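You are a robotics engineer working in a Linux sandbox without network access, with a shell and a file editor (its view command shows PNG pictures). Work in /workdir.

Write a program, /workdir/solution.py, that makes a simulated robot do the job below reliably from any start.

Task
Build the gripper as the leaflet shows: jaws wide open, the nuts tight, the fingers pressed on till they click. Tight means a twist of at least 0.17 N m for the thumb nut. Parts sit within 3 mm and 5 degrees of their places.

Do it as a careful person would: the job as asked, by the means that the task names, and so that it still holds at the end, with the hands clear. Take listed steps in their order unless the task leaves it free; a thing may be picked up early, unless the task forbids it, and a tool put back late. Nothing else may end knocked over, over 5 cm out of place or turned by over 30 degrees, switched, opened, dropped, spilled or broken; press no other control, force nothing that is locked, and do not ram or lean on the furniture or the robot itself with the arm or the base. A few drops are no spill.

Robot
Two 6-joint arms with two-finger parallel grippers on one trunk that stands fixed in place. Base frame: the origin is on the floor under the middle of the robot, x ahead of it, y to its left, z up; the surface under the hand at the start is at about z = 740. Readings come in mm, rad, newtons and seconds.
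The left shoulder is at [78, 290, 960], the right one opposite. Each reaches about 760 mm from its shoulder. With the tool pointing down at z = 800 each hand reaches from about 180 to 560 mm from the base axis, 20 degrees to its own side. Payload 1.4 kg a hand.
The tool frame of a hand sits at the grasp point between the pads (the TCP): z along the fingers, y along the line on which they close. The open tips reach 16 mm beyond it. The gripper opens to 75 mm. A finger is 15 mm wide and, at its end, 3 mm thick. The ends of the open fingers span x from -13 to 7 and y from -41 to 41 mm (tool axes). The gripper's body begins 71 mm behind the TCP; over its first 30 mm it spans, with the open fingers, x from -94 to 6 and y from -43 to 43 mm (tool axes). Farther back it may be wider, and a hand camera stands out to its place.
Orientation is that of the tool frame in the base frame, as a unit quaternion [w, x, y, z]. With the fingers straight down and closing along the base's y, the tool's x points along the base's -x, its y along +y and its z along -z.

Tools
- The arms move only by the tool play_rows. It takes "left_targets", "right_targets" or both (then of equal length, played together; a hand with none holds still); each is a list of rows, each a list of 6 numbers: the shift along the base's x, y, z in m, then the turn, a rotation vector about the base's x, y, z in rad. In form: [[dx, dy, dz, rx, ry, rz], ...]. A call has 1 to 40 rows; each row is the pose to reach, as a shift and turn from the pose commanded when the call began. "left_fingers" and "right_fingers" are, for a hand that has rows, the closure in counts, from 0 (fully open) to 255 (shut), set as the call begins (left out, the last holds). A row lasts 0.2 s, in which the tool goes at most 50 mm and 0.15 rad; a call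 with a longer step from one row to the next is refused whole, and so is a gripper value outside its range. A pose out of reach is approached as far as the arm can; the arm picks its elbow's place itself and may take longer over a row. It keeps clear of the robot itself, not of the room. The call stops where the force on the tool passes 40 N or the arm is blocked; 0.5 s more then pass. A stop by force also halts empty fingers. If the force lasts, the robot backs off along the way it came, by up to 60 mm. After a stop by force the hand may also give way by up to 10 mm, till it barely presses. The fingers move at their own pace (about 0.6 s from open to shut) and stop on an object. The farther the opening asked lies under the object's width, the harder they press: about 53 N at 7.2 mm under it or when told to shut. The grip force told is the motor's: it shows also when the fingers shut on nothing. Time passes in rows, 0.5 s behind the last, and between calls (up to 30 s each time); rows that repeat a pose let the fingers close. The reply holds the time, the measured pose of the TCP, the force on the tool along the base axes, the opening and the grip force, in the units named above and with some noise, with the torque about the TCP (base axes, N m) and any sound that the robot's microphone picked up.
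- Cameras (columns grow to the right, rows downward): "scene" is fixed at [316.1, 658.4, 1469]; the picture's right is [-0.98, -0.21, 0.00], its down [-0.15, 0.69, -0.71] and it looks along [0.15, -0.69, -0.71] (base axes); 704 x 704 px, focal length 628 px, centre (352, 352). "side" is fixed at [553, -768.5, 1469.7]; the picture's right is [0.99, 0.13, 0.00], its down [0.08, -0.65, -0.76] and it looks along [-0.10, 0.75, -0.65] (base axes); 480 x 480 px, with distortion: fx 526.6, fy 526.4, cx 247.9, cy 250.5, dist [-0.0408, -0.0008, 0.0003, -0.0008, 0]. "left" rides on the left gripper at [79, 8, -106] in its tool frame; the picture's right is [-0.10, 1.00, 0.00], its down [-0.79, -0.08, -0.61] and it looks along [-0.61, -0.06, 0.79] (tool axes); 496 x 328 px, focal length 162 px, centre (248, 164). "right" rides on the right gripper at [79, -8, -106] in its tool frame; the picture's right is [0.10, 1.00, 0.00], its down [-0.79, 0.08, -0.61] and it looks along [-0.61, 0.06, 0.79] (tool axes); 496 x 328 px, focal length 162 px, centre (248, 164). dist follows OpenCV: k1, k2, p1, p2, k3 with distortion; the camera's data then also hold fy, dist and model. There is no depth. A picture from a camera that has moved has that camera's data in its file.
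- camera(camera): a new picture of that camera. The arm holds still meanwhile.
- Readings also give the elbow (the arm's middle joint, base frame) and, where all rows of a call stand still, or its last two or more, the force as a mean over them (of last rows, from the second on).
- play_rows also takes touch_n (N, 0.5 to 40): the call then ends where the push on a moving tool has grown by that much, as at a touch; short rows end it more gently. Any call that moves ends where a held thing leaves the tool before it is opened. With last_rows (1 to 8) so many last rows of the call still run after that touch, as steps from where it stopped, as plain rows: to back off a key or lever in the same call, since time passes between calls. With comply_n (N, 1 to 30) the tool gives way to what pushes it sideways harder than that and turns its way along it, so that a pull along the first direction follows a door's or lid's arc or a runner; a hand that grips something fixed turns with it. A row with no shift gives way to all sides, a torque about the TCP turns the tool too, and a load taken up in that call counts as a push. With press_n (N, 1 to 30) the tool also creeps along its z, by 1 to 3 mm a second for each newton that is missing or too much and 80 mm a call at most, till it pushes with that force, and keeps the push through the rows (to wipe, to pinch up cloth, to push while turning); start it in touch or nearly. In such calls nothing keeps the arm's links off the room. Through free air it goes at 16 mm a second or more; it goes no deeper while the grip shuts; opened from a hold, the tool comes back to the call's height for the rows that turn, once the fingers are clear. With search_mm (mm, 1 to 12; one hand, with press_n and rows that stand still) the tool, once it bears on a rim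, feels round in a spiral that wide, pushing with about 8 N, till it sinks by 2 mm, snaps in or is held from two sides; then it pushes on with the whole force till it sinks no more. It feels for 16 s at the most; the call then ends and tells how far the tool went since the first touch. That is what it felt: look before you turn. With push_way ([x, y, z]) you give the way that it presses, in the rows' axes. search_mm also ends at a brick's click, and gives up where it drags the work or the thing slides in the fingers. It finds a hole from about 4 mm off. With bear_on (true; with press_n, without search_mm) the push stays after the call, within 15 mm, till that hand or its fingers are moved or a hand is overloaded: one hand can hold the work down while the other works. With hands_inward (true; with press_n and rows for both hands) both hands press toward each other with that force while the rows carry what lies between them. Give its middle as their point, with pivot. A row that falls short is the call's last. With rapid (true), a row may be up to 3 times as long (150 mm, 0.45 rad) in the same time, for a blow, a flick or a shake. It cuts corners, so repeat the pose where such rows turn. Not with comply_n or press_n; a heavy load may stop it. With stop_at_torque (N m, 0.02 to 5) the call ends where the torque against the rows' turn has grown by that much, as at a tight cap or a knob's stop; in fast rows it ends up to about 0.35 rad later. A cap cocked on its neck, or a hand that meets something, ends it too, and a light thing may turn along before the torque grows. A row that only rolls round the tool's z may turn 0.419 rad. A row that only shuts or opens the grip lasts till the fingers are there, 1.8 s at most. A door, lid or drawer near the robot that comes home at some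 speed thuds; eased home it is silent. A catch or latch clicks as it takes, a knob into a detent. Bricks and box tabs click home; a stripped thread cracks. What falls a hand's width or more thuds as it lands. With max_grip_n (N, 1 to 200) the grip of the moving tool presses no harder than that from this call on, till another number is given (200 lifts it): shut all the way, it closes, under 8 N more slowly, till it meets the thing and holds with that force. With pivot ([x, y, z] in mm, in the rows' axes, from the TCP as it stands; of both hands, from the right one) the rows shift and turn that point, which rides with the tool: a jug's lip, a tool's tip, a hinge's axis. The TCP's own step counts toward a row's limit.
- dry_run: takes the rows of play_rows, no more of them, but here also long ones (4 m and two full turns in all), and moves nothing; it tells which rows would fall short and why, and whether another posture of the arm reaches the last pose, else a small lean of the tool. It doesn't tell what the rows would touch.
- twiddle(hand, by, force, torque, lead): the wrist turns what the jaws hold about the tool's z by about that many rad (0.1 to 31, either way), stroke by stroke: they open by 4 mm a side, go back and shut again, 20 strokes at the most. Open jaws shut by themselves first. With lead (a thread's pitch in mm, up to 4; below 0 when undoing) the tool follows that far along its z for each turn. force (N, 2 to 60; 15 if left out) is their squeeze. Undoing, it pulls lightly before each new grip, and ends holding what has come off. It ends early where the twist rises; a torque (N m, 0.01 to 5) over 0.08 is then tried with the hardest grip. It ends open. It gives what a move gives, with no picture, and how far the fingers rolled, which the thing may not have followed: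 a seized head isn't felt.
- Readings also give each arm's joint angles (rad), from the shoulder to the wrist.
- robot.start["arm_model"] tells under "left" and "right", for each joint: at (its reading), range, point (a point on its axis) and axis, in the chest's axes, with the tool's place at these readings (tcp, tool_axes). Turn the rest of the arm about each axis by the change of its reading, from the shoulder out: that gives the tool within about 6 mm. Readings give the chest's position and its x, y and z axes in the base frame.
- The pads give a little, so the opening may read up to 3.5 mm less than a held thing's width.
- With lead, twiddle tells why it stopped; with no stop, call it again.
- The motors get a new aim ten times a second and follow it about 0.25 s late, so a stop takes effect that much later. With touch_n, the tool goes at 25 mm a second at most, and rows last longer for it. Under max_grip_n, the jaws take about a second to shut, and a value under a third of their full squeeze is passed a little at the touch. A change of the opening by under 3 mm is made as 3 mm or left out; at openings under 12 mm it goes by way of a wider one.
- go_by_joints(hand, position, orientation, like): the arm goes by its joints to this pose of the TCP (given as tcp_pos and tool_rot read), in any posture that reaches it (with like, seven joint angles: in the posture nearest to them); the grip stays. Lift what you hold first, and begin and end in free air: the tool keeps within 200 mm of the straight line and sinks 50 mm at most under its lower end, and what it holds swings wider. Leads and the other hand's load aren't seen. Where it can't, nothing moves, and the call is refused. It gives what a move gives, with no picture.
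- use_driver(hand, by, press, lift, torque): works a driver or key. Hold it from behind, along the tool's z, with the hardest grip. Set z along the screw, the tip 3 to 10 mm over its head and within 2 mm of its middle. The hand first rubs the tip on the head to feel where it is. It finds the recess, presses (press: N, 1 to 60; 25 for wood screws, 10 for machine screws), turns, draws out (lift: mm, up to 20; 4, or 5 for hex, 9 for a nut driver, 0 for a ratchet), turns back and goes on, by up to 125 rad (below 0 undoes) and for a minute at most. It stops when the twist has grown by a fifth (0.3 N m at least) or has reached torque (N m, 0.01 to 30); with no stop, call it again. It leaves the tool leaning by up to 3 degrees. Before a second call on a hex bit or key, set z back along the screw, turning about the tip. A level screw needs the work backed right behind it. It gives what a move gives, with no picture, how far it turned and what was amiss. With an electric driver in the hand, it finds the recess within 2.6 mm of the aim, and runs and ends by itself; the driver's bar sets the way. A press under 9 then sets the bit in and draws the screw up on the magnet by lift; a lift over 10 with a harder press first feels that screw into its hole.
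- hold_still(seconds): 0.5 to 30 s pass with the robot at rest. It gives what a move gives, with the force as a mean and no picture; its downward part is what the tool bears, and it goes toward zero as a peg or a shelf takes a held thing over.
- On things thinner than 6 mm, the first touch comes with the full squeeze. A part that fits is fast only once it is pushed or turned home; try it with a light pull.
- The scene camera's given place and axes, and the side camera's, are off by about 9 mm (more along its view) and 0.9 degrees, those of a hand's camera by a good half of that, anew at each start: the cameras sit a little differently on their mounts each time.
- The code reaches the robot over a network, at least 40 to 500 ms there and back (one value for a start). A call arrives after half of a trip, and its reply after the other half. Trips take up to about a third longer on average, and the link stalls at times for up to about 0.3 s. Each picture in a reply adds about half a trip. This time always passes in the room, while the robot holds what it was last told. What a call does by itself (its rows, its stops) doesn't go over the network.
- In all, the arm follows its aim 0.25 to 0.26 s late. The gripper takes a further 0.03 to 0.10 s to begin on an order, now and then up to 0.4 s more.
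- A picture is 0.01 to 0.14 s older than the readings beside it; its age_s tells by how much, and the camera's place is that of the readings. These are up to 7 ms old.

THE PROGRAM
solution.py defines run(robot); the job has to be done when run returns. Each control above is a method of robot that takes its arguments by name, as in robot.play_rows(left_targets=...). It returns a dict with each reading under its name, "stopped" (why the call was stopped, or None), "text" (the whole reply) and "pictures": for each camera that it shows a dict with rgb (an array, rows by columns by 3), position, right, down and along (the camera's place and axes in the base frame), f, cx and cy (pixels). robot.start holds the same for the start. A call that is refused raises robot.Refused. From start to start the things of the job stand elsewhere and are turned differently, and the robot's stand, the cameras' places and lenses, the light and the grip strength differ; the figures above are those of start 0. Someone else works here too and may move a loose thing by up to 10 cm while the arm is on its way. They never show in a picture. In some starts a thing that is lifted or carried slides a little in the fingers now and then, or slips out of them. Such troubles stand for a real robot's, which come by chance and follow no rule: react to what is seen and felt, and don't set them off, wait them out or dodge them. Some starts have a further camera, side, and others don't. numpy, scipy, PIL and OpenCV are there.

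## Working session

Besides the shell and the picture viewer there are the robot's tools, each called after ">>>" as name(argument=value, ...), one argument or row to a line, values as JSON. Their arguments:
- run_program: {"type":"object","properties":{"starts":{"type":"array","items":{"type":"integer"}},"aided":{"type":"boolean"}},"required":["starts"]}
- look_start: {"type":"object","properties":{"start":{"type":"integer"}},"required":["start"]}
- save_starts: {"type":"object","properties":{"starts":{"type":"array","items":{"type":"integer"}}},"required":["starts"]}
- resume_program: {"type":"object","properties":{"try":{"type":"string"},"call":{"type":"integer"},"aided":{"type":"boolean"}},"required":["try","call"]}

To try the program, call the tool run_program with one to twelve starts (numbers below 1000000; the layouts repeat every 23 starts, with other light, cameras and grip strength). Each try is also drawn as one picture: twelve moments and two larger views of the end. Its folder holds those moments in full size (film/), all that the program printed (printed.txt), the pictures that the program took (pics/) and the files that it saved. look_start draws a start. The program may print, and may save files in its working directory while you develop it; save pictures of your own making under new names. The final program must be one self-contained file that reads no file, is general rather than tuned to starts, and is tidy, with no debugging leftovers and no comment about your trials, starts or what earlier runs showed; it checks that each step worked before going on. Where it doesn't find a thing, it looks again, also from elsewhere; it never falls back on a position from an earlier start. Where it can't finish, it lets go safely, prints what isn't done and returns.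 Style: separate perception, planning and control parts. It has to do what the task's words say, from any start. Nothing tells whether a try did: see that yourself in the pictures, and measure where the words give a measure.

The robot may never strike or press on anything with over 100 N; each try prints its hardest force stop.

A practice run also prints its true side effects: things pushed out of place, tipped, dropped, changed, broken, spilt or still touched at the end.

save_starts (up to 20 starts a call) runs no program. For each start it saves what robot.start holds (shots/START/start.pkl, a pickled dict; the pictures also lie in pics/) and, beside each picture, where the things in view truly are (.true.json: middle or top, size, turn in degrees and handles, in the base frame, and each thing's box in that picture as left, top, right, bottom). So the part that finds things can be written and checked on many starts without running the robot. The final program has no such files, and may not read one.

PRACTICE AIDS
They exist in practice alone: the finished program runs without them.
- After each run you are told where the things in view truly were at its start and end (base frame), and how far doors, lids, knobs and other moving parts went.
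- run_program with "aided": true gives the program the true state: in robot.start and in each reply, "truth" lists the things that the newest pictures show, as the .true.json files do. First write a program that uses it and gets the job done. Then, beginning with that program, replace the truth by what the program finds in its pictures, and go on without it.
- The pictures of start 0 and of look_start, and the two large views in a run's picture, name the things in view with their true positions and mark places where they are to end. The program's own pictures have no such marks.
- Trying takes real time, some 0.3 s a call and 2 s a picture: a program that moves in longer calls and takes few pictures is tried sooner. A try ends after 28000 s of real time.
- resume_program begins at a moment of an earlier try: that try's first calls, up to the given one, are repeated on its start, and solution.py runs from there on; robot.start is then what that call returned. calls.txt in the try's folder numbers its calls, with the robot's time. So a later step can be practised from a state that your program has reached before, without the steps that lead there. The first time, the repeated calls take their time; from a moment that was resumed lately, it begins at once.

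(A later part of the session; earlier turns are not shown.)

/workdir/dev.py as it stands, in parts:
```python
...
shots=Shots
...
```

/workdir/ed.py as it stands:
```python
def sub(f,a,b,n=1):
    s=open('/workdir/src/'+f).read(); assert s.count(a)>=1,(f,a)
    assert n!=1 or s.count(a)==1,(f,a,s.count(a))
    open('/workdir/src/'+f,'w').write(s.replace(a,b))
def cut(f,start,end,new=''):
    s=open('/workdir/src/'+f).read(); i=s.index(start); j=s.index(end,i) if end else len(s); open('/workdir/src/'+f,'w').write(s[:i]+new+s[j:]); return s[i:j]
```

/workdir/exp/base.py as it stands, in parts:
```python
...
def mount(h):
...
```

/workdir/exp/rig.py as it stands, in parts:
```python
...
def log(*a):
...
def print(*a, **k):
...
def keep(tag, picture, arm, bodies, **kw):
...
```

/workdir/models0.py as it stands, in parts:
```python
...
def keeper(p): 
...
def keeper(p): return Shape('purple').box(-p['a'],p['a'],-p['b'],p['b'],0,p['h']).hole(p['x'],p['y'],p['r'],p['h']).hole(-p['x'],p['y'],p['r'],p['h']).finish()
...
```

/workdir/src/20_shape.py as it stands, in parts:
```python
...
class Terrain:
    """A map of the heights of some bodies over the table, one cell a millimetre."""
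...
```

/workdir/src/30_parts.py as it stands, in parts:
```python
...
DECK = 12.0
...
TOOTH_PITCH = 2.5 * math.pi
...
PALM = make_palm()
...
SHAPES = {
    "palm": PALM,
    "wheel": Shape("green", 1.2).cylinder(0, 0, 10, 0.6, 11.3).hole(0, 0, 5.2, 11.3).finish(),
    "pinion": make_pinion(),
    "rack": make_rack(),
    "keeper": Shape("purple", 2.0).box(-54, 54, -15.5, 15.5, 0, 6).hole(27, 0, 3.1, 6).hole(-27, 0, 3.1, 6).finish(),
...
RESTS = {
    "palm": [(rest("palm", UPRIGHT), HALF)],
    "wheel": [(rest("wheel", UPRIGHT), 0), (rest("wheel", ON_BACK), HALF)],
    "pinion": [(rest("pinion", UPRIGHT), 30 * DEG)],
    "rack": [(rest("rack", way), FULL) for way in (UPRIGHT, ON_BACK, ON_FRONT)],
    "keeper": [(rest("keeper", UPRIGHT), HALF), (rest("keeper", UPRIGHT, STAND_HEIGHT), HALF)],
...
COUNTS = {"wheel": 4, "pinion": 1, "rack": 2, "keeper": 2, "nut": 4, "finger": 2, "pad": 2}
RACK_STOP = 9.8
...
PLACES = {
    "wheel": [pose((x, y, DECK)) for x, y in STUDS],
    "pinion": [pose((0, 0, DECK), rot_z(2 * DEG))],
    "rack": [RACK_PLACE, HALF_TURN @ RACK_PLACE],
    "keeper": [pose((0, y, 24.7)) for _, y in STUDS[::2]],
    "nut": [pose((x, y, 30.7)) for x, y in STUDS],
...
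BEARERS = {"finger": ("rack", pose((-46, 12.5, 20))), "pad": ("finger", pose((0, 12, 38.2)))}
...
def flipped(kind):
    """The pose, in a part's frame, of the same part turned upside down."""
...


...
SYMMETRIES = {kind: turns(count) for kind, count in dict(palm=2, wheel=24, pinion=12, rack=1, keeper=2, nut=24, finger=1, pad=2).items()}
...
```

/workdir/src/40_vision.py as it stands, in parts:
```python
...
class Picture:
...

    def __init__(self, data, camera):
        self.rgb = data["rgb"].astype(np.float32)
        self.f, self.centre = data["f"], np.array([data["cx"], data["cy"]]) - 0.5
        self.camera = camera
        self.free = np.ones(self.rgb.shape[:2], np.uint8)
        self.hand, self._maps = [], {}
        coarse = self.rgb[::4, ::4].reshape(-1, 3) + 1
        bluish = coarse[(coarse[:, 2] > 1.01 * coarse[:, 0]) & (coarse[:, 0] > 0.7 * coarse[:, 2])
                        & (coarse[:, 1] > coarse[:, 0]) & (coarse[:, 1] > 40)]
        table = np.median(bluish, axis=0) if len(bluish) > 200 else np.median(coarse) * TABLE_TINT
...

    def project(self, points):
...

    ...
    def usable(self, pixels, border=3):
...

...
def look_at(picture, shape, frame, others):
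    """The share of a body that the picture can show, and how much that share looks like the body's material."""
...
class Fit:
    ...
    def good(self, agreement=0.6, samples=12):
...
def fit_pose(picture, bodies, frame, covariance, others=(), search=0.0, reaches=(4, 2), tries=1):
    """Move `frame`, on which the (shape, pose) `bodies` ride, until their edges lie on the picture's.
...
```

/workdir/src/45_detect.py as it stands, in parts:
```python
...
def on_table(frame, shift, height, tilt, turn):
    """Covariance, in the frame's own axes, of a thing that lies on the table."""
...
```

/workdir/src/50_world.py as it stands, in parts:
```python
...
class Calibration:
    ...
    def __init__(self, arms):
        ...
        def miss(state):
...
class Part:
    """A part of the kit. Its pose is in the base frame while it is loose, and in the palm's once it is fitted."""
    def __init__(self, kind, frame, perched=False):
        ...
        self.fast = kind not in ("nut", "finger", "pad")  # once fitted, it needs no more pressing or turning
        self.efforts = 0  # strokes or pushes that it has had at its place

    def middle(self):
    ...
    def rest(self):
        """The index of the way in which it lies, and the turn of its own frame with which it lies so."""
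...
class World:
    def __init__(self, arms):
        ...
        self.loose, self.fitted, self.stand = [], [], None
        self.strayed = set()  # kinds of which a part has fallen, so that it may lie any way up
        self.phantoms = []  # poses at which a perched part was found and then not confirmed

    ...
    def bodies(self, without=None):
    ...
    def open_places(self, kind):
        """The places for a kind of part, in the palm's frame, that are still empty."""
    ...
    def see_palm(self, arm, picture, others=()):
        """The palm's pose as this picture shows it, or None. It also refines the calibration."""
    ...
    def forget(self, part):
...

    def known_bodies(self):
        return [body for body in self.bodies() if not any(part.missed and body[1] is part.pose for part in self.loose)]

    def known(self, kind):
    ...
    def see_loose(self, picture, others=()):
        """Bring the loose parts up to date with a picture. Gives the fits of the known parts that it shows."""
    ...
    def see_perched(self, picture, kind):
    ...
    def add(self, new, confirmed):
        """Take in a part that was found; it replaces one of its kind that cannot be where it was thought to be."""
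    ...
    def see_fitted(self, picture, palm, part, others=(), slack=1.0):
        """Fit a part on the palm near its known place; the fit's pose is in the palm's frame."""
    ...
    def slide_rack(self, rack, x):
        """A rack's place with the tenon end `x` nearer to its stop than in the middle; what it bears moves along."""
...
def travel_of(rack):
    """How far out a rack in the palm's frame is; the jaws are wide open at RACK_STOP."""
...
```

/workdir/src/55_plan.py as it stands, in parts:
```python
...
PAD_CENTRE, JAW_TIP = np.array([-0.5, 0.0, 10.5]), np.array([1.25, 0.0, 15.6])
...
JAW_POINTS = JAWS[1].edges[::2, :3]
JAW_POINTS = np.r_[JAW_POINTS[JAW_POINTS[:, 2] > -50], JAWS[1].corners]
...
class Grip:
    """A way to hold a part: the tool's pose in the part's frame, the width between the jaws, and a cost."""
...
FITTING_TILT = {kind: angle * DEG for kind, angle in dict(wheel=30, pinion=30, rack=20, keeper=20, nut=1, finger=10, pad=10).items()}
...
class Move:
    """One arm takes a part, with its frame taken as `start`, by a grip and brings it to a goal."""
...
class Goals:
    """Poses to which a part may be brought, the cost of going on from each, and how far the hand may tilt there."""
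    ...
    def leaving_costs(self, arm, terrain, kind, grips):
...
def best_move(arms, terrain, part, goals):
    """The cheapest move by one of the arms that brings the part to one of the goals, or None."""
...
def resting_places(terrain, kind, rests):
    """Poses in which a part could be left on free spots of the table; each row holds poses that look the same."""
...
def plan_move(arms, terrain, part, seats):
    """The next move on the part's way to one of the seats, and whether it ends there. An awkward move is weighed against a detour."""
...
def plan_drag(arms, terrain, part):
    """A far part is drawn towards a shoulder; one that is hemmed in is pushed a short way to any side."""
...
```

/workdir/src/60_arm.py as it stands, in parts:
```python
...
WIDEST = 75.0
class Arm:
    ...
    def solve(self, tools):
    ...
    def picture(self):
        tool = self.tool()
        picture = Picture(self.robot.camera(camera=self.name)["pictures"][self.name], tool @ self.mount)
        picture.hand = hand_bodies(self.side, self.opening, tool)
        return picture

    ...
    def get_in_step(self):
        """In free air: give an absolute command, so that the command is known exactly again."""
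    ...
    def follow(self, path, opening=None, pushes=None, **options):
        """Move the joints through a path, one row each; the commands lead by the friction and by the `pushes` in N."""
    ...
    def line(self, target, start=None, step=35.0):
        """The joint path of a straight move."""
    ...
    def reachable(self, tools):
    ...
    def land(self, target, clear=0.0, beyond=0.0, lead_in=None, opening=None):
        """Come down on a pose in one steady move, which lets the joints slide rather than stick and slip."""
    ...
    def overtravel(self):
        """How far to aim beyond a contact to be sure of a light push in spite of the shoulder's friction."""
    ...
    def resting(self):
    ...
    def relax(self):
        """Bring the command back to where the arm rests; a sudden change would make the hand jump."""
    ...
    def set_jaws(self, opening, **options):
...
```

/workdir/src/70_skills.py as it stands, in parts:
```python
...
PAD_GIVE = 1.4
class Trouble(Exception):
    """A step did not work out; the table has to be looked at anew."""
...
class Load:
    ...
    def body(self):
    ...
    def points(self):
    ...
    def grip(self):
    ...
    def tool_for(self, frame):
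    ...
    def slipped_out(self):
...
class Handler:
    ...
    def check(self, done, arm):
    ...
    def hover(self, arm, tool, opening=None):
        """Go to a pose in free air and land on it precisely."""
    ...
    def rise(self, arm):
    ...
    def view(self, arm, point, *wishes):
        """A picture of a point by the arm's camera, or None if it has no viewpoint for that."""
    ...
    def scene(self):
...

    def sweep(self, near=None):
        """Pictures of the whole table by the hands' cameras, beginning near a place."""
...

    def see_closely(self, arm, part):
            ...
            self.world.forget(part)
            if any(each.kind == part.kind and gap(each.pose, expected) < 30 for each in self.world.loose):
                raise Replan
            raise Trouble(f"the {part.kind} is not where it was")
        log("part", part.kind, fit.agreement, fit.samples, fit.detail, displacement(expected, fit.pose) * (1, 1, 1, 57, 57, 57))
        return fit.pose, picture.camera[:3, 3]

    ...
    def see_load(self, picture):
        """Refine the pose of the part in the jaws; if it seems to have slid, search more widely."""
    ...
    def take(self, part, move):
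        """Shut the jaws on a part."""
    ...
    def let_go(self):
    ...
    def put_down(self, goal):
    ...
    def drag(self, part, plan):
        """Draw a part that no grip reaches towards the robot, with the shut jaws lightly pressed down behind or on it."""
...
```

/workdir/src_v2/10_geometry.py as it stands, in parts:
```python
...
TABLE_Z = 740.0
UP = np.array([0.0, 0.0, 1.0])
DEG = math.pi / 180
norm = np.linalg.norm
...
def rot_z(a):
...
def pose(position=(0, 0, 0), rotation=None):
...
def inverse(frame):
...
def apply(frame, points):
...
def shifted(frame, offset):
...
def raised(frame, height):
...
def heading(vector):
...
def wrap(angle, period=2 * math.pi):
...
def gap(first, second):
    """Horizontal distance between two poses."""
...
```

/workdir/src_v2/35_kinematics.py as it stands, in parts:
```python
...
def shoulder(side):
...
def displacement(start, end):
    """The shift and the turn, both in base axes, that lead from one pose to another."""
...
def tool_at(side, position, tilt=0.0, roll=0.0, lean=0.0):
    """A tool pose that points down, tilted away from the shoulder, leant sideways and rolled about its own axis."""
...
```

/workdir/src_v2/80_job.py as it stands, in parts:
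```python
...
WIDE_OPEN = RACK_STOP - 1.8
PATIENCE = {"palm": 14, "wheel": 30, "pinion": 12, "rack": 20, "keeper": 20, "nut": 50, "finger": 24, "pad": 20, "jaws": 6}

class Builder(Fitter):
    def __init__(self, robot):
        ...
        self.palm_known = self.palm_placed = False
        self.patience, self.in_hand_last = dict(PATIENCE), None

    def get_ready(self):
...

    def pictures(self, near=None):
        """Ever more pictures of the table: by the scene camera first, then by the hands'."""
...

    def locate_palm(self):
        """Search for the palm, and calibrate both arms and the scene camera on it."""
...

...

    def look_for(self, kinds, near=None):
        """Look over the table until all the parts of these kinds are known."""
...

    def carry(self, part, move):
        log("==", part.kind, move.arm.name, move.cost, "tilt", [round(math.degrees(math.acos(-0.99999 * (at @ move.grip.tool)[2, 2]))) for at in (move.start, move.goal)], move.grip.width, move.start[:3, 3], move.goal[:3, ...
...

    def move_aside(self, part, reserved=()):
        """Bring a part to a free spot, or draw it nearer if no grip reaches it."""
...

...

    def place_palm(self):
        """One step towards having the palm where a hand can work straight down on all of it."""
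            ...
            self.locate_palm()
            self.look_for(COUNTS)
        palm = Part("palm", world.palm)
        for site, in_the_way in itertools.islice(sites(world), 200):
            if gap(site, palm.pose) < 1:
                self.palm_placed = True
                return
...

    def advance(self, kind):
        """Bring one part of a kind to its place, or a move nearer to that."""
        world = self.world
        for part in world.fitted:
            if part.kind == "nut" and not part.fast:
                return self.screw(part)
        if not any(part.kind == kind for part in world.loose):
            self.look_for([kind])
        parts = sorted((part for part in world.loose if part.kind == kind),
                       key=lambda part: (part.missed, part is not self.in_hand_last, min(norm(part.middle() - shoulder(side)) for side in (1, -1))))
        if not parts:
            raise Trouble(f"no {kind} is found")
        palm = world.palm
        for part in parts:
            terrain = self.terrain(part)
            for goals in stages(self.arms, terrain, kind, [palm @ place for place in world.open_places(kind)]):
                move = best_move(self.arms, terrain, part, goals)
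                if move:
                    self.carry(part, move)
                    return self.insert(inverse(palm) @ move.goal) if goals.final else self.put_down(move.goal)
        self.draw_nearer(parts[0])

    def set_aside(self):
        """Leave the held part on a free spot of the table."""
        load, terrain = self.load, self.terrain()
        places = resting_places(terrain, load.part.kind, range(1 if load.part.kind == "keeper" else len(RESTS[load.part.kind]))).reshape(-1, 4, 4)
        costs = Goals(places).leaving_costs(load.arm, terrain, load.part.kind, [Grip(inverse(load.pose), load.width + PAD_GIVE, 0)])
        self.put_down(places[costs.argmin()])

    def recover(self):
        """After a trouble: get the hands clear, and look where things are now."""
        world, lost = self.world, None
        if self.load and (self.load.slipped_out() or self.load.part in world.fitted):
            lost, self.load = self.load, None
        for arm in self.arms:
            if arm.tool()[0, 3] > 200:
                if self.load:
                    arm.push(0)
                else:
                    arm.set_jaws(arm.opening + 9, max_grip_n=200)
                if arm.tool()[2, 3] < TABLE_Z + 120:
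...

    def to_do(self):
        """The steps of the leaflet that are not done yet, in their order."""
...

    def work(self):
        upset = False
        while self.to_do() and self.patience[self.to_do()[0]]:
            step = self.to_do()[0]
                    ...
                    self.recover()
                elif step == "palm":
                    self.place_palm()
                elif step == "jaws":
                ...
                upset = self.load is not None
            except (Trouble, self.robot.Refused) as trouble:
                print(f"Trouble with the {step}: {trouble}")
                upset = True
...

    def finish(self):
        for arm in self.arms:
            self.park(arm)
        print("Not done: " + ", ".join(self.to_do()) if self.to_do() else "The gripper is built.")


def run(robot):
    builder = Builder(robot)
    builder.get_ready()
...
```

```bash
cd /workdir; cat > src/75_fitting.py <<'EOF'
# ======================================================================================
# Control, part 3: fitting parts to the palm.
# ======================================================================================

# Heights over its seat at which a part rests if it is not in line, below which it has entered, and at which it is clear of everything.
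ENTRY = {"wheel": (11.8, 8.3, 31), "pinion": (13.5, 10, 20), "rack": (12, 8.5, 30), "keeper": (15.6, 12, 25),
         "nut": (9.0, 7.3, 16), "finger": (14.9, 11.4, 20), "pad": (22.2, 20.6, 28)}
DITHER = [(0, 0, 0), (1.1, 0, 0), (-1.1, 0, 0), (0, 1.1, 0), (0, -1.1, 0), (1.9, 0, 0), (-1.9, 0, 0), (0, 1.9, 0), (0, -1.9, 0)]
PECKS = 10
HARDEST_PUSH, HAND_GIVE = 31.0, 0.2  # N, and mm per N by which the hand is higher than it reads
STROKE, THREAD_PITCH, THREAD_LENGTH, NUT_GAPE = 1.8, 1.0, 5.5, 31.0
NUT_TWIST, WRIST_FRICTION = 0.27, 0.065  # N m; the task asks for 0.17


class Fitter(Handler):
    def aim(self, place):
        """Look at the held part and its place. Gives the palm's pose and the place as it suits the parts around it."""
        world, load = self.world, self.load
        picture = load.arm.picture()
        palm = self.see_palm(load.arm, picture)
        self.see_load(picture)
        keep("both", picture, load.arm, world.bodies() + [load.body()], seen=palm)
        kind = load.part.kind
        if kind == "rack":
            mate = ([part for part in world.fitted if part.kind == "rack"] or [part for part in world.fitted if part.kind == "pinion"])[0]
            found = world.see_fitted(picture, palm, mate, [load.body()]).pose
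            x = travel_of(found) if mate.kind == "rack" else 6.3 + wrap(2.7 - 15 * wrap(heading(found[:, 0]), 30 * DEG), TOOTH_PITCH)
            log("rack x", x)
            place = pose((min(x, RACK_STOP - 0.7) * np.sign(place[1, 3]), *place[1:3, 3]), place[:3, :3])
        elif kind in BEARERS:
            bearer, offset = BEARERS[kind]
            host = min((part for part in world.fitted if part.kind == bearer), key=lambda part: gap(part.pose @ offset, place))
            fit = world.see_fitted(picture, palm, host, [load.body()])
            if fit.good(0.3):
                place, host.pose = fit.pose @ inverse(host.pose) @ place, fit.pose
        return palm, place

    def height_over(self, seat):
        return (inverse(seat) @ self.load.body()[1])[2, 3]

    def pecks(self, place):
        """Come down on the place again and again, aiming anew after each miss. Yields the place and its seat when the held part may have entered."""
        load, arm = self.load, self.load.arm
        rim, entered, clear = ENTRY[load.part.kind]
        self.hover(arm, raised(load.tool_for(self.world.palm @ place), clear + 14))
        palm, place = self.aim(place)
        if load.has_slid:
            raise Trouble(f"the {load.part.kind} has slid in the jaws")
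        radial = rot_z(heading(arm.tool()[:3, 3] - shoulder(arm.side)))
        dithers = itertools.cycle(np.array(DITHER) @ radial.T)
        drift, dither = -0.7 * radial[:, 0], next(dithers)
        for _ in range(PECKS):
            target = load.tool_for(raised(shifted(palm @ place, dither), rim))
            self.check(arm.land(shifted(target, -drift), clear - rim, beyond=arm.overtravel()), arm)
            drift += 0.5 * np.clip(displacement(target, arm.tool())[:3], -3, 3) * (1, 1, 0)
            log("peck", displacement(place, inverse(palm) @ load.body()[1]) * (1, 1, 1, 57, 57, 57), arm.force, drift @ radial)
            if self.height_over(palm @ place) > rim - 6:
                palm, place = self.aim(place)
                log("seen", displacement(place, inverse(palm) @ load.body()[1]) * (1, 1, 1, 57, 57, 57))
            seat = palm @ place
            height = self.height_over(seat)
            if entered <= height < rim + 3:
                # On the rim its height is known, and that tells the depth which the picture leaves in doubt.
                sight = seat[:3, 3] + UP * rim - apply(arm.tool(), arm.mount[:3, 3])
                palm = shifted(palm, 0.6 * sight * (height - rim) / sight[2])
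            centred = gap(shifted(palm @ place, dither), load.body()[1]) < 0.9
            if height < entered or centred and load.part.kind == "pad":
                yield place, seat
            if centred:
                dither = next(dithers)

    def lower(self, seat, push):
        """Bring the held part straight down to its seat with a push of so many N. Tells how far above it ends."""
        arm = self.load.arm
        path = arm.line(raised(arm.tool(), -np.clip(self.height_over(seat), 0, 12)), step=5)
        pushes = list(np.linspace(arm.pushing or 4, push, len(path) + 1)) + [push]
        self.check(arm.follow(path + path[-1:] * 2, pushes=pushes), arm)
        log("lowered", push, displacement(seat, self.load.body()[1]) * (1, 1, 1, 57, 57, 57), arm.force)
        return self.height_over(seat)

    def settle(self, place, seat):
        """With the held part at the mouth of its place: get it so far on that it stays. Tells whether that worked."""
        load, arm, kind = self.load, self.load.arm, self.load.part.kind
        if kind == "nut":
            self.check(self.turn(arm, load.body()[1][:3, 3], arm.tool(), STROKE - arm.joints[5], 6), arm)
            seat = self.aim(place)[0] @ place
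            log("first turn", displacement(seat, load.body()[1]) * (1, 1, 1, 57, 57, 57), arm.force, arm.torque)
            return gap(seat, load.body()[1]) < 3 and self.height_over(seat) < ENTRY[kind][0] - 0.7
        deep = ENTRY[kind][0] - 7 if kind in BEARERS else 2.5
        return any(self.lower(seat, push) < deep for push in (6, 11))

    def insert(self, place):
        """Fit the held part at a place in the palm's frame."""
        load, arm, part = self.load, self.load.arm, self.load.part
        if part.kind == "nut":
            copies = np.array([place @ turn for turn in SYMMETRIES["nut"]])
            place = copies[np.nanargmin(np.abs(arm.solve(load.tool_for(self.world.palm @ copies))[:, 5] + STROKE - 0.3))]
        arm.clicks = 0
        for place, seat in self.pecks(place):
            if self.settle(place, seat):
                break
        else:
            arm.shunned.append(arm.tool())
            part.efforts += 1
            if part.kind in ("nut", "pad") and part.efforts % (1 if part.kind in self.world.strayed else 2) == 0:
                load.pose = load.pose @ flipped(part.kind)
            raise Trouble(f"the {part.kind} did not enter")
        part.pose, part.efforts = raised(place, THREAD_LENGTH * (part.kind == "nut")), 0
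        self.world.fitted.append(part)
        if part.kind in BEARERS:
            self.press_home(seat)
        if part.kind == "rack" and not self.world.open_places("rack"):
            self.push_out(part)
        self.let_go()
        self.verify(arm, part)

    def press_home(self, seat):
        """Push the held finger down until it clicks, or the held pad until it sinks no more."""
        arm, part, heights = self.load.arm, self.load.part, [np.inf] * 2
        part.efforts += 1
        joints = arm.solve(raised(arm.tool(), -max(self.height_over(seat), 0)))
        for push in range(12, 50, 4):
            if arm.clicks or heights[-1] < 1 and heights[-3] - heights[-1] < 1 and part.kind == "pad" and arm.force[2] > 18:
                break
            if arm.force[2] > HARDEST_PUSH or gap(seat, self.load.body()[1]) > 9 or not arm.push(push, joints):
                break
            heights.append(self.height_over(seat) + HAND_GIVE * arm.force[2])
            log("press", push, displacement(seat, self.load.body()[1]) * (1, 1, 1, 57, 57, 57), arm.force, heights[-1], arm.clicks)
        part.fast = arm.clicks > 0 or min(heights) < 2.5 and (part.kind == "pad" or part.efforts > 2)

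    def take_fitted(self, part, steepest):
        """Shut the jaws on a part that is on the palm."""
        now = self.world.palm @ part.pose
        move = best_move(self.arms, self.terrain(part), Part(part.kind, now), Goals([now], steepest))
        if move is None:
            raise Trouble(f"the {part.kind} on the palm cannot be gripped")
        self.take(part, Move(move.cost, move.arm, Grip(inverse(now) @ move.start @ move.grip.tool, move.grip.width, 0), now))
        return move.arm

    def press_again(self, part):
        arm = self.take_fitted(part, FITTING_TILT[part.kind])
        bearer, offset = BEARERS[part.kind]
        part.pose = min((host.pose @ offset for host in self.world.fitted if host.kind == bearer), key=lambda place: gap(place, part.pose))
        arm.clicks = 0
        self.lower(self.world.palm @ part.pose, 6)
        self.press_home(self.world.palm @ part.pose)
        self.let_go()
        self.verify(arm, part)

    def push_out(self, rack):
        """With the jaws on a rack or on what it bears: slide it to its stop."""
        arm, palm = self.load.arm, self.world.palm
        way = palm[:3, 0] * np.sign(rack.pose[1, 3]) * (RACK_STOP + 1.5 - travel_of(rack.pose))
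        arm.relax()
        path = arm.line(shifted(arm.tool(), way), step=1.5)
        self.check(arm.follow(path + path[-1:]), arm)
        for each in self.world.fitted:
            if each.kind == "rack":
                self.world.slide_rack(each, RACK_STOP - 0.3)

    def widen(self):
        """Open the built gripper's jaws by sliding a rack, or the finger on it, to its stop."""
        fitted = self.world.fitted
        rack = min((part for part in fitted if part.kind == "rack"), key=lambda rack: travel_of(rack.pose))
        handle = next((part for part in fitted if part.kind == "finger" and part.pose[0, 3] * rack.pose[1, 3] > 0), rack)
        arm = self.take_fitted(handle, FITTING_TILT["wheel"])
        self.push_out(rack)
        self.let_go()
        self.verify(arm, handle)

    def inspect(self, arm, picture, part):
        """The fit of a part on the palm. The picture also tells how far out the racks are."""
        world = self.world
        palm = self.see_palm(arm, picture)
        for rack in (each for each in world.fitted if each.kind == "rack"):
            fit = world.see_fitted(picture, palm, rack)
            if fit.good(0.35, 30):
                world.slide_rack(rack, travel_of(fit.pose))
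        keep("verify", picture, arm, world.bodies(), seen=palm)
        return world.see_fitted(picture, palm, part, slack=3)

    def verify(self, arm, part):
        """With the hand above a part that was fitted: see that it sits at its place, if need be from another side too."""
        def amiss(fit):
            return fit.share > 0.3 and (fit.likeness < 0.3 or not fit.good(0.45 if part.kind == "nut" else 0.6, 0))

        arm.set_jaws(WIDEST)
        fit = self.inspect(arm, arm.picture(), part)
        if amiss(fit):
            picture = self.view(arm, apply(self.world.palm @ part.pose, part.shape.middle), 170, 0, -math.copysign(1.2, arm.joints[5]))
            fit = self.inspect(arm, picture, part) if picture else fit
        if amiss(fit) and (fit.likeness < 0.3 or part.kind not in ("nut", *BEARERS)):
            self.lose(part)
            raise Trouble(f"the {part.kind} is not at its place")
        if part.kind == "pad" and part.efforts < 4 and fit.pose[2, 3] - part.pose[2, 3] > 2.2:
            part.pose, part.fast = fit.pose, False

    def lose(self, part):
        self.world.fitted.remove(part)
        self.world.strayed.add(part.kind)

    def turn(self, arm, centre, start, angle, push, **options):
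        """Turn the tool from `start` clockwise about the vertical through `centre`."""
        shares = np.linspace(0, 1, 2 + int(abs(angle) / (0.25 if options.get("rapid") else 0.135)))[1:]
        path = arm.reachable([pose(centre, rot_z(-angle * share)) @ pose(-centre) @ start for share in shares])
        return arm.follow(path + path[-1:], pushes=[push] * (len(path) + 1), **options)

    def over_nut(self, arm, nut, roll):
        """The tool pose at which the tips of the jaws hold a nut by the upper part of its rim."""
        return tool_at(arm.side, (self.world.palm @ nut.pose)[:3, 3] + UP * (JAW_TIP[2] + 7), 0, roll) @ pose((1, 0, 0))

    def leave_nut(self, arm):
        if arm.pushing > 9:
            arm.push(4)
        arm.follow([arm.resting()] * 2, NUT_GAPE, max_grip_n=200)
        arm.get_in_step()

    def regrip(self, arm, nut, roll, squeeze, push):
        """Open the jaws around a nut, roll back, shut them and press down. Gives the tool's pose."""
        start, centre = self.over_nut(arm, nut, roll), (self.world.palm @ nut.pose)[:3, 3]
        angle = wrap(heading(self.over_nut(arm, nut, 0)[:, 0]) - heading(arm.tool()[:, 0])) - roll
        if arm.opening < NUT_GAPE - 4:
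            self.leave_nut(arm)
        if abs(angle) > 0.1:
            self.check(self.turn(arm, centre, self.over_nut(arm, nut, roll + angle), -angle, 0, rapid=True), arm)
        log("back", displacement(start, arm.tool()) * (1, 1, 1, 57, 57, 57))
        self.check(arm.follow([arm.solve(start)] * 8, 0, [0] * 4 + [push / 2] + [push] * 3, max_grip_n=squeeze), arm)
        if abs(arm.opening + PAD_GIVE - 2 * nut.shape.high[0]) > 3:
            raise Trouble("the jaws did not shut on the nut")
        return start

    def tighten(self, arm, nut, push):
        """Turn a nut on in small steps. Tells whether it then resisted with the twist that is wanted."""
        start, centre, twists = self.regrip(arm, nut, -1.0, 200, push), (self.world.palm @ nut.pose)[:3, 3], [0.0] * 8
        for angle in np.arange(0.08, 2.0, 0.08):
            self.check(self.turn(arm, centre, pose(centre, rot_z(0.08 - angle)) @ pose(-centre) @ start, 0.08, push), arm)
            twists.append(arm.torque[2] - WRIST_FRICTION)
            now, before = np.mean(twists[-2:]), np.mean(twists[-8:-4])
            # A twist that is high but rises no more means that the palm turns along.
            if now > NUT_TWIST or before > 0.12 and np.mean(twists[-4:]) < before + 0.01:
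                break
        log("twists", np.array(twists[8:]), displacement(start, arm.tool())[:3], arm.force)
        return now > NUT_TWIST

    def screw(self, nut):
        """Run a nut down its stud, a few strokes between two looks, and tighten it when it meets the keeper."""
        world, seat = self.world, PLACES["nut"][0][2, 3]
        arm = min(self.arms, key=lambda arm: norm((world.palm @ nut.pose)[:2, 3] - shoulder(arm.side)[:2]))
        self.hover(arm, raised(self.over_nut(arm, nut, -STROKE), 25), WIDEST)
        fit = self.inspect(arm, arm.picture(), nut)
        if fit.share > 0.3 and fit.likeness < 0.3 or nut.efforts > 17 and fit.good(0.6) and fit.pose[2, 3] > seat + 2.5:
            self.lose(nut)
            raise Trouble("the nut is not on its thread")
        self.check(arm.land(self.over_nut(arm, nut, -STROKE), clear=12, opening=NUT_GAPE), arm)
        for _ in range(6):
            nut.efforts += 1
            start = self.regrip(arm, nut, -STROKE, 25, 7)
            free = self.turn(arm, (world.palm @ nut.pose)[:3, 3], start, 2 * STROKE, 7, stop_at_torque=0.15)
            log("stroke", nut.pose[2, 3], displacement(start, arm.tool())[:3], arm.force, arm.torque, arm.opening)
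            nut.pose[2, 3] = max(seat, nut.pose[2, 3] - THREAD_PITCH * STROKE / math.pi)
            if not free:
                nut.trials += 1
                nut.fast = self.tighten(arm, nut, min(9 + 3 * nut.trials, 21))
                break
        self.leave_nut(arm)
        self.rise(arm)
        if nut.fast:
            nut.pose[2, 3] = seat
            self.verify(arm, nut)


EOF
python3 - <<'EOF'
from ed import *
sub('50_world.py','''        self.efforts = 0  # strokes or pushes that it has had at its place
''','''        self.efforts = self.trials = 0  # strokes or pushes that it has had at its place, and attempts to tighten it
''')
J='80_job.py'
cut(J,'    def pictures(','    def locate_palm(','''    def pictures(self, near=None, palm_too=False):
        """Ever more pictures of the table: of a likely place, by the scene camera, of the palm, and of all the rest."""
        if near is not None:
            yield from self.views_of(np.r_[near[:2], TABLE_Z + 10], 200)
        yield self.scene()
        if palm_too:
            yield from self.views_of(self.world.palm[:3, 3] + DECK * UP, 170)
        yield from self.sweep(near)

''')
cut(J,'    def look_for(','    def carry(','''    def look_for(self, kinds, near=None, perched_too=True):
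        """Look over the table until all the parts of these kinds are known."""
        world = self.world
        for picture in self.pictures(near, perched_too):
            if picture.arm and picture.usable(picture.project(world.palm[:3, 3]), 60):
                world.see_palm(picture.arm, picture)
            world.see_loose(picture)
            for kind in kinds:
                if perched_too and picture.arm and world.known(kind) < COUNTS[kind]:
                    world.see_perched(picture, kind)
            keep("look", picture, picture.arm, world.bodies())
            if all(world.known(kind) >= COUNTS[kind] for kind in kinds):
                break
        log("inventory", {kind: sum(part.kind == kind for part in world.loose) for kind in COUNTS})

''')
cut(J,'    def move_aside(','    def place_palm(','''    def plan_aside(self, part, reserved=()):
        places = resting_places(Terrain(self.world.bodies(part) + list(reserved)), part.kind, {0, part.rest()[0]})
        return best_move(self.arms, self.terrain(part), part, Goals(places.reshape(-1, 4, 4))) if len(places) else None

    def move_aside(self, part, reserved=()):
        """Bring a part to a free spot."""
        move = self.plan_aside(part, reserved)
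        if move is None:
            return self.free(part)
        self.carry(part, move)
        self.put_down(move.goal)

    def free(self, part):
        """For a part that no grip suits: drag it, or else take away a neighbour."""
        plan = plan_drag(self.arms, self.terrain(part), part)
        if plan:
            log("== drag", part.kind, plan.arm.name, part.middle(), plan.shift)
            self.in_hand_last = part
            return self.drag(part, plan)
        for other in sorted(self.world.loose, key=lambda other: norm(other.middle() - part.middle()))[1:4]:
            move = self.plan_aside(other, [(PALM, pose(part.middle() * (1, 1, 0) + UP * TABLE_Z))])
            if move:
                self.carry(other, move)
                return self.put_down(move.goal)
        self.world.forget(part)
        raise Trouble(f"the {part.kind} cannot be reached")

''')
sub(J,'''            self.look_for(COUNTS)
        palm = Part("palm", world.palm)
''','''            self.look_for(COUNTS, perched_too=False)
        palm = Part("palm", world.palm)
''')
sub(J,'''            if gap(site, palm.pose) < 1:
''','''            if gap(site, palm.pose) < 1 or world.known("pinion") and not world.open_places("pinion"):
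''')
cut(J,'    def advance(','    def to_do(','''    def advance(self, kind):
        """Bring one part of a kind to its place, or a move nearer to that."""
        world = self.world
        for part in world.loose:
            if part.perched:
                return self.move_aside(part)
        for part in world.fitted:
            if not part.fast:
                return self.screw(part) if part.kind == "nut" else self.press_again(part)
        if all(part.missed for part in world.loose if part.kind == kind):
            self.look_for([kind])
        parts = sorted((part for part in world.loose if part.kind == kind),
                       key=lambda part: (part.missed, part is not self.in_hand_last, min(norm(part.middle() - shoulder(side)) for side in (1, -1))))
        if not parts:
            raise Trouble(f"no {kind} is found")
        palm = world.palm
        for part in parts:
            if part.perched:
                return self.move_aside(part)
            move, final = plan_move(self.arms, self.terrain(part), part, [palm @ place for place in world.open_places(kind)])
            if move:
                self.carry(part, move)
                return self.insert(inverse(palm) @ move.goal) if final else self.put_down(move.goal)
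        self.free(parts[0])

    def set_aside(self):
        """Leave the held part on a free spot of the table, upright if the grip allows."""
        load, kind, terrain = self.load, self.load.part.kind, self.terrain()
        places = resting_places(terrain, kind, range(1 if kind == "keeper" else len(RESTS[kind]))).reshape(-1, 4, 4)
        costs = Goals(places, costs=5 * (1 - places[:, 2, 2])).leaving_costs(load.arm, terrain, kind, [load.grip()])
        if np.isfinite(costs.min()):
            return self.put_down(places[costs.argmin()])
        # No resting pose suits the way it hangs: it is let go just over the table, and looked for anew.
        spot = min(places[:, :3, 3], key=lambda spot: norm(spot[:2] - (440, 300 * load.arm.side)))
        tool = tool_at(load.arm.side, spot)
        tool = raised(tool, TABLE_Z - apply(tool, np.r_[load.points(), JAW_POINTS])[:, 2].min())
        self.hover(load.arm, raised(tool, 35))
        self.check(load.arm.land(tool, beyond=0.7 * load.arm.overtravel()), load.arm)
        self.let_go()
        self.world.strayed.add(kind)
        self.look_for([kind], spot)

    def recover(self):
        """After a trouble: get the hands clear, and look where things are now."""
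        world, load, part = self.world, self.load, self.in_hand_last
        near = part.middle() if part and part not in world.fitted and part.kind in COUNTS else None
        if load and (load.slipped_out() or load.part in world.fitted or load.part.kind == "palm" and self.on_table(load)):
            self.load, near = None, load.body()[1][:3, 3]
            world.strayed.add(part.kind)
            self.palm_known &= part.kind != "palm"
        elif part and part.kind in world.strayed and part not in world.loose + world.fitted and gap(part.pose, np.eye(4)) < 150:
            near = apply(world.palm @ part.pose, part.shape.middle)
        for arm in self.arms:
            if arm.tool()[0, 3] > 200:
                arm.relax()
                if not self.load:
                    arm.set_jaws(arm.opening + 9, max_grip_n=200)
                if arm.tool()[2, 3] < TABLE_Z + 120:
                    self.rise(arm)
        if self.load:
            self.set_aside()
        elif self.palm_misses > 1 or not self.palm_known:
            self.palm_known = self.palm_placed = False
            self.palm_misses = 0
        elif part and part.kind in COUNTS and world.known(part.kind) < COUNTS[part.kind] or part in world.loose:
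            self.look_for([part.kind], near)

''')
sub('70_skills.py','''    def sweep(self, near=None):''','''    def views_of(self, point, distance):
        """Pictures of a point from three sides."""
        arm = min(self.arms, key=lambda arm: norm(point - shoulder(arm.side)))
        return filter(None, (self.view(arm, point, distance, 0, roll) for roll in (0, 1.4, -1.4)))

    def sweep(self, near=None):''')
sub('40_vision.py','''    def __init__(self, data, camera):
        self.rgb''','''    def __init__(self, data, camera, arm=None):
        self.rgb''')
sub('40_vision.py','''        self.camera = camera
''','''        self.camera, self.arm = camera, arm
''')
sub('60_arm.py','tool @ self.mount)\n        picture.hand','tool @ self.mount, self)\n        picture.hand')
EOF
```

```text
(no output)
```

```bash
cd /workdir; python3 - <<'EOF'
from ed import *
W='50_world.py'
sub(W,'''        self.strayed = set()''','''        self.missing = {}  # for each kind of which a part has to be looked for: where it was last
        self.strayed = set()''')
sub(W,'''    def known_bodies(self):''','''    def lose(self, part, place):
        """The part has fallen, or is not at its place on the palm."""
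        self.fitted = [each for each in self.fitted if each is not part]
        self.missing[part.kind] = place
        self.strayed.add(part.kind)

    def known_bodies(self):''')
F='75_fitting.py'
cut(F,'    def lose(','    def turn(')
sub(F,'''            self.lose(part)
''','''            self.world.lose(part, (self.world.palm @ part.pose)[:3, 3])
''')
sub(F,'''            self.lose(nut)
''','''            world.lose(nut, (world.palm @ nut.pose)[:3, 3])
''')
sub('70_skills.py','''            if any(each.kind == part.kind and gap(each.pose, expected) < 30 for each in self.world.loose):
                raise Replan
            raise Trouble(f"the {part.kind} is not where it was")
''','''            if self.world.known(part.kind) < COUNTS[part.kind]:
                self.world.missing[part.kind] = expected[:3, 3]
            raise Replan
''')
J='80_job.py'
sub(J,'''        self.world.strayed.add(kind)
        self.look_for([kind], spot)
''','''        self.world.lose(load.part, spot)
''')
cut(J,'    def recover(','    def to_do(','''    def recover(self):
        """After a trouble: get the hands empty and clear."""
        world, load = self.world, self.load
        if load and (load.slipped_out() or load.part in world.fitted):
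            self.load = None
            if load.part not in world.fitted:
                world.lose(load.part, load.body()[1][:3, 3])
        for arm in self.arms:
            if arm.tool()[0, 3] > 200:
                arm.relax()
                if not self.load:
                    arm.set_jaws(arm.opening + 9, max_grip_n=200)
                if arm.tool()[2, 3] < TABLE_Z + 120:
                    self.rise(arm)
        if self.load:
            self.set_aside()
        if world.missing.pop("palm", None) is not None or self.palm_misses > 1:
            self.palm_known, self.palm_placed, self.palm_misses = False, False, 0

''')
sub(J,'''                elif step == "palm":
''','''                elif self.world.missing and self.palm_known:
                    kind, place = self.world.missing.popitem()
                    self.look_for([kind], place)
                elif step == "palm":
''')
sub(J,'''PATIENCE = {"palm": 14, "wheel": 30, "pinion": 12, "rack": 20, "keeper": 20, "nut": 50, "finger": 24, "pad": 20, "jaws": 6}''','''PATIENCE = {"palm": 20, "wheel": 40, "pinion": 20, "rack": 30, "keeper": 30, "nut": 60, "finger": 36, "pad": 30, "jaws": 8}''')
sub(J,'''        for part in parts:
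            if part.perched:
                return self.move_aside(part)
            move, final''','''        for part in parts:
            move, final''')
sub(J,'''        if all(part.missed for part in world.loose if part.kind == kind):
            self.look_for([kind])
''','''        if not any(part.kind == kind for part in world.loose):
            return self.look_for([kind])
''')
sub(J,'''        if not parts:
            raise Trouble(f"no {kind} is found")
''','')
sub(J,'''        log("inventory", {kind: sum(part.kind == kind for part in world.loose) for kind in COUNTS})
''','''        log("inventory", {kind: sum(part.kind == kind for part in world.loose) for kind in COUNTS}, kinds)
''')
sub(J,'''or world.known("pinion") and not world.open_places("pinion"):''','''or not world.open_places("pinion"):''')
EOF
cat fake.py; sed -n '/def look_for/,/def carry/p' src/80_job.py
```

```text
"""A crude stand-in for the robot: ideal motion, pictures from the start; only to catch coding slips."""
import pickle,sys,numpy as np,importlib.util,os
sys.path.insert(0,'/workdir');sys.path.insert(0,'/workdir/exp')
import base
from truth import things
class Fake:
    class Refused(Exception): pass
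    def __init__(s,i):
        s.start=pickle.load(open(f'/workdir/shots/{i}/start.pkl','rb'));s.start['truth']=things(i,'/workdir/shots');s.o=dict(s.start);s.T={h:base.readT(s.o,h) for h in base.SH};s.t=0
    def rep(s):
        for h,T in s.T.items(): s.o[h+'_joint angles']=base.raw(h,base.ik(h,T));s.o[h+'_tcp_pos']=list(T[:3,3])
        s.o['time_s']=s.t;s.o['stopped']=None;return {k:v for k,v in s.o.items() if k!='pictures'}
    def go_by_joints(s,hand,position,orientation): s.T[hand]=base.pose(base.quat(orientation),position);return s.rep()
    def camera(s,camera): return dict(pictures=s.start['pictures'])
    def play_rows(s,**k):
        for h in s.T:
            if h+'_targets' in k:
                r=np.array(k[h+'_targets'][-1]);T=s.T[h];s.T[h]=base.pose(base.expm(r[3:])@T[:3,:3],T[:3,3]+1000*r[:3]);s.t+=.5+.2*len(k[h+'_targets'])
                if h+'_fingers' in k: s.o[h+'_grip_width']=max(20,75*(1-k[h+'_fingers']/255))
        return s.rep()
if __name__=='__main__':
    sp=importlib.util.spec_from_file_location('s','/workdir/solution.py');m=importlib.util.module_from_spec(sp);sp.loader.exec_module(m)
    os.makedirs('/tmp/f',exist_ok=True);os.chdir('/tmp/f');m.run(Fake(int(sys.argv[1])))
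    def look_for(self, kinds, near=None, perched_too=True):
        """Look over the table until all the parts of these kinds are known."""
        world = self.world
        for picture in self.pictures(near, perched_too):
            if picture.arm and picture.usable(picture.project(world.palm[:3, 3]), 60):
                world.see_palm(picture.arm, picture)
            world.see_loose(picture)
            for kind in kinds:
                if perched_too and picture.arm and world.known(kind) < COUNTS[kind]:
                    world.see_perched(picture, kind)
            keep("look", picture, picture.arm, world.bodies())
            if all(world.known(kind) >= COUNTS[kind] for kind in kinds):
                break
        log("inventory", {kind: sum(part.kind == kind for part in world.loose) for kind in COUNTS}, kinds)

    def carry(self, part, move):
```

```bash
cd /workdir; python3 - <<'EOF'
from ed import *
J='80_job.py'
cut(J,'    def look_for(','    def carry(','''    def look_for(self, kinds, near=None, perched_too=True):
        """Look over the table until all the parts of these kinds are known."""
        world = self.world
        for picture in self.pictures(near, perched_too):
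            if picture.arm and picture.usable(picture.project(world.palm[:3, 3]), 60) and norm((picture.camera - world.palm)[:3, 3]) < 260:
                world.see_palm(picture.arm, picture)
            world.see_loose(picture)
            for kind in kinds:
                if perched_too and picture.arm and world.known(kind) < COUNTS[kind]:
                    world.see_perched(picture, kind)
            keep("look", picture, picture.arm, world.bodies())
            if all(world.known(kind) >= COUNTS[kind] for kind in kinds):
                break
        else:
            self.vain_searches += 1
        log("inventory", {kind: sum(part.kind == kind for part in world.loose) for kind in COUNTS}, self.vain_searches)

''')
sub(J,'''        self.patience, self.in_hand_last = dict(PATIENCE), None
''','''        self.patience, self.vain_searches, self.in_hand_last = dict(PATIENCE), 0, None
''')
sub(J,'''        while self.to_do() and self.patience[self.to_do()[0]]:''','''        while self.to_do() and self.patience[self.to_do()[0]] and self.vain_searches < 5:''')
sub(J,'''            except (Trouble, self.robot.Refused) as trouble:
''','''            except (Trouble, self.robot.Refused, ValueError, IndexError) as trouble:
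                log("TROUBLE", traceback.format_exc()[-700:] if isinstance(trouble, (ValueError, IndexError)) else "")
''')
sub(J,'''    def finish(self):
''','''    def finish(self):
        for _ in range(3):
            try:
                self.recover()
                break
            except (Trouble, Replan, self.robot.Refused) as trouble:
                print(f"Trouble while letting go: {trouble}")
''')
EOF
cat > t42.py <<'EOF'
# nut way-up test on logged pictures
from dev import *
sh=SHAPES['nut']
for r in ('018_start7','018_start22','018_start0'):
    S=shots(r)
    for i,s in enumerate(S.S):
        if s['tag'] not in ('part','both','load'): continue
        nuts=[(j,f) for j,(k,f) in enumerate(s['bodies']) if k=='nut']
        if not nuts: continue
        tool=s['hand'][2];j,f=min(nuts,key=lambda x:norm(x[1][:3,3]-tool[:3,3]))
        if norm(f[:3,3]-tool[:3,3])>90 or f[2,2]<.9: continue
        d=S[i];p=d['pic'];oth=[b for n,b in enumerate(d['B']) if n!=j];out=[]
        for h in (f,f@flipped('nut')):
            fit=fit_pose(p,[(sh,np.eye(4))],h,on_table(h,2,1.5,.5,.01),oth,search=6,reaches=(4,3,2),tries=2)
            out.append((fit.agreement,fit.detail,fit.samples,look_at(p,sh,fit.pose,oth)[1]))
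        print(r[4:],i,s['tag'],np.array(out).ravel(),'%.2f %.2f'%(out[0][0]-out[1][0],out[0][1]-out[1][1]))
EOF
python3 t42.py
```

```text
start7 25 both [ 0.079  0.    89.     0.001  0.09   0.    89.     0.004] -0.01 0.00
start7 31 both [ 0.022  0.    89.     0.     0.079  0.    89.     0.001] -0.06 0.00
start7 53 both [0.482 0.228 9.    0.237 0.264 1.    7.    0.226] 0.22 -0.77
start7 56 both [0. 0. 0. 0. 0. 0. 0. 0.] 0.00 0.00
start7 61 part [ 0.978  0.75  90.     0.991  0.978  0.429 91.     0.996] -0.00 0.32
start7 63 part [ 0.989  1.    95.     0.992  1.     1.    95.     0.999] -0.01 0.00
start7 64 part [ 0.952  0.687 79.     0.998  1.     0.    81.     0.998] -0.05 0.69
start7 65 load [ 1.     0.875 68.     0.906  1.     0.    67.     0.908] 0.00 0.87
start7 66 part [ 0.989  0.639 90.     0.969  0.989  0.667 90.     0.98 ] 0.00 -0.03
start7 67 both [ 0.853  0.196 66.     0.959  0.85   0.335 66.     0.967] 0.00 -0.14
start7 68 both [ 0.463  0.494 57.     0.92   0.455  0.572 57.     0.954] 0.01 -0.08
start7 69 both [ 0.42   0.67  66.     0.977  0.38   0.256 67.     0.988] 0.04 0.41
start7 70 both [ 0.606  0.589 69.     0.983  0.599  0.617 66.     0.982] 0.01 -0.03
start7 71 both [ 0.582  0.445 66.     0.93   0.676  0.566 58.     0.953] -0.09 -0.12
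start7 72 both [ 0.63   0.505 66.     0.943  0.623  0.532 66.     0.97 ] 0.01 -0.03
start7 73 both [ 0.518  0.539 69.     0.974  0.492  0.645 59.     0.976] 0.03 -0.11
start7 74 load [ 0.956  0.596 57.     0.99   0.939  0.571 59.     0.994] 0.02 0.02
start7 75 part [ 0.989  0.556 91.     0.964  0.989  0.643 91.     0.982] 0.00 -0.09
start7 76 both [ 0.891  0.272 54.     0.962  0.876  0.532 54.     0.968] 0.02 -0.26
start7 77 both [ 0.73   0.334 55.     0.959  0.676  0.469 55.     0.967] 0.05 -0.14
start7 78 both [ 0.639  0.417 55.     0.963  0.7    0.49  55.     0.963] -0.06 -0.07
start7 79 both [ 0.347  0.673 54.     0.97   0.491  0.189 55.     0.976] -0.14 0.48
start7 80 both [ 0.639  0.333 55.     0.939  0.578  0.49  55.     0.958] 0.06 -0.16
start7 81 both [ 0.639  0.333 55.     0.931  0.656  0.575 55.     0.944] -0.02 -0.24
start7 82 both [ 0.612  0.355 54.     0.968  0.63   0.469 55.     0.971] -0.02 -0.11
start7 83 load [ 0.952  0.639 53.     0.987  0.917  0.617 56.     0.993] 0.03 0.02
start7 84 part [ 0.955  0.784 89.     0.974  1.     0.628 89.     0.985] -0.04 0.16
start7 85 both [ 0.875  0.5   56.     0.957  0.897  0.592 58.     0.959] -0.02 -0.09
start22 38 part [ 0.944  1.    88.     0.998  0.966  0.5   88.     0.998] -0.02 0.50
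start22 60 part [ 0.967  0.917 91.     0.997  0.967  0.512 91.     0.998] 0.00 0.41
start22 61 both [ 0.91   0.861 52.     0.976  0.924  0.388 52.     0.979] -0.01 0.47
start22 62 both [ 0.981  0.838 52.     0.95   0.962  0.384 53.     0.954] 0.02 0.45
start22 63 both [ 0.955  0.806 54.     0.942  0.939  0.312 52.     0.946] 0.02 0.49
start22 69 part [ 0.944  0.892 89.     0.991  0.978  0.356 89.     0.996] -0.03 0.54
start22 70 both [ 1.     0.861 55.     0.975  0.982  0.6   55.     0.978] 0.02 0.26
start22 71 both [ 0.926  1.    54.     0.946  0.923  0.569 52.     0.951] 0.00 0.43
start22 77 part [ 0.956  0.946 90.     0.996  0.944  0.455 90.     0.998] 0.01 0.49
start22 78 both [ 0.857  0.972 54.     0.991  0.874  0.429 54.     0.991] -0.02 0.54
start22 79 both [ 0.741  0.944 54.     0.966  0.716  0.429 54.     0.964] 0.02 0.52
start22 85 part [ 0.978  0.892 91.     0.988  0.978  0.347 91.     0.992] 0.00 0.54
start22 86 both [ 0.981  0.486 54.     0.993  0.982  0.294 55.     0.996] -0.00 0.19
start22 87 both [ 0.982  0.556 55.     0.981  0.982  0.078 55.     0.986] 0.00 0.48
start22 96 both [ 0.857  0.912 56.     0.964  0.851  0.409 67.     0.97 ] 0.01 0.50
start22 103 both [ 1.     1.    50.     0.949  0.962  0.556 52.     0.954] 0.04 0.44
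start0 48 part [ 1.     1.    90.     0.999  0.99   0.549 97.     0.999] 0.01 0.45
start0 51 part [ 0.988  1.    81.     0.994  0.988  0.449 84.     0.997] -0.00 0.55
start0 83 part [ 0.989  0.892 90.     0.997  0.978  0.386 90.     1.   ] 0.01 0.51
start0 84 both [ 0.844  0.861 57.     0.98   0.804  0.36  56.     0.984] 0.04 0.50
start0 85 both [ 0.887  0.784 57.     0.951  0.922  0.42  57.     0.956] -0.03 0.36
start0 91 part [ 1.     0.919 90.     0.989  0.989  0.356 90.     0.997] 0.01 0.56
start0 92 both [ 1.     0.917 58.     0.991  1.     0.412 56.     0.994] 0.00 0.50
start0 93 both [ 0.969  0.917 65.     0.977  0.965  0.549 57.     0.98 ] 0.00 0.37
start0 94 both [ 0.917  1.    60.     0.967  0.912  0.451 57.     0.968] 0.00 0.55
start0 100 part [ 0.956  0.865 90.     0.99   0.956  0.391 90.     0.992] 0.00 0.47
start0 101 both [ 0.962  0.946 52.     0.989  0.907  0.462 54.     0.993] 0.05 0.48
start0 102 both [ 0.981  0.892 52.     0.975  0.927  0.392 55.     0.978] 0.05 0.50
start0 110 part [ 1.     1.    97.     0.996  0.957  0.448 94.     0.998] 0.04 0.55
start0 111 load [ 0.957  0.974 69.     1.     0.662  0.417 68.     0.969] 0.29 0.56
start0 112 load [ 0.941  1.    68.     1.     0.691  0.4   68.     0.969] 0.25 0.60
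start0 113 part [ 0.978  0.892 89.     0.995  0.989  0.378 90.     0.999] -0.01 0.51
start0 114 both [ 0.927  0.757 55.     0.973  0.895  0.3   57.     0.975] 0.03 0.46
start0 115 both [ 0.93   0.833 56.     0.95   0.911  0.36  56.     0.955] 0.02 0.47
start0 116 both [ 1.     0.75  58.     0.941  0.965  0.26  57.     0.944] 0.04 0.49
```

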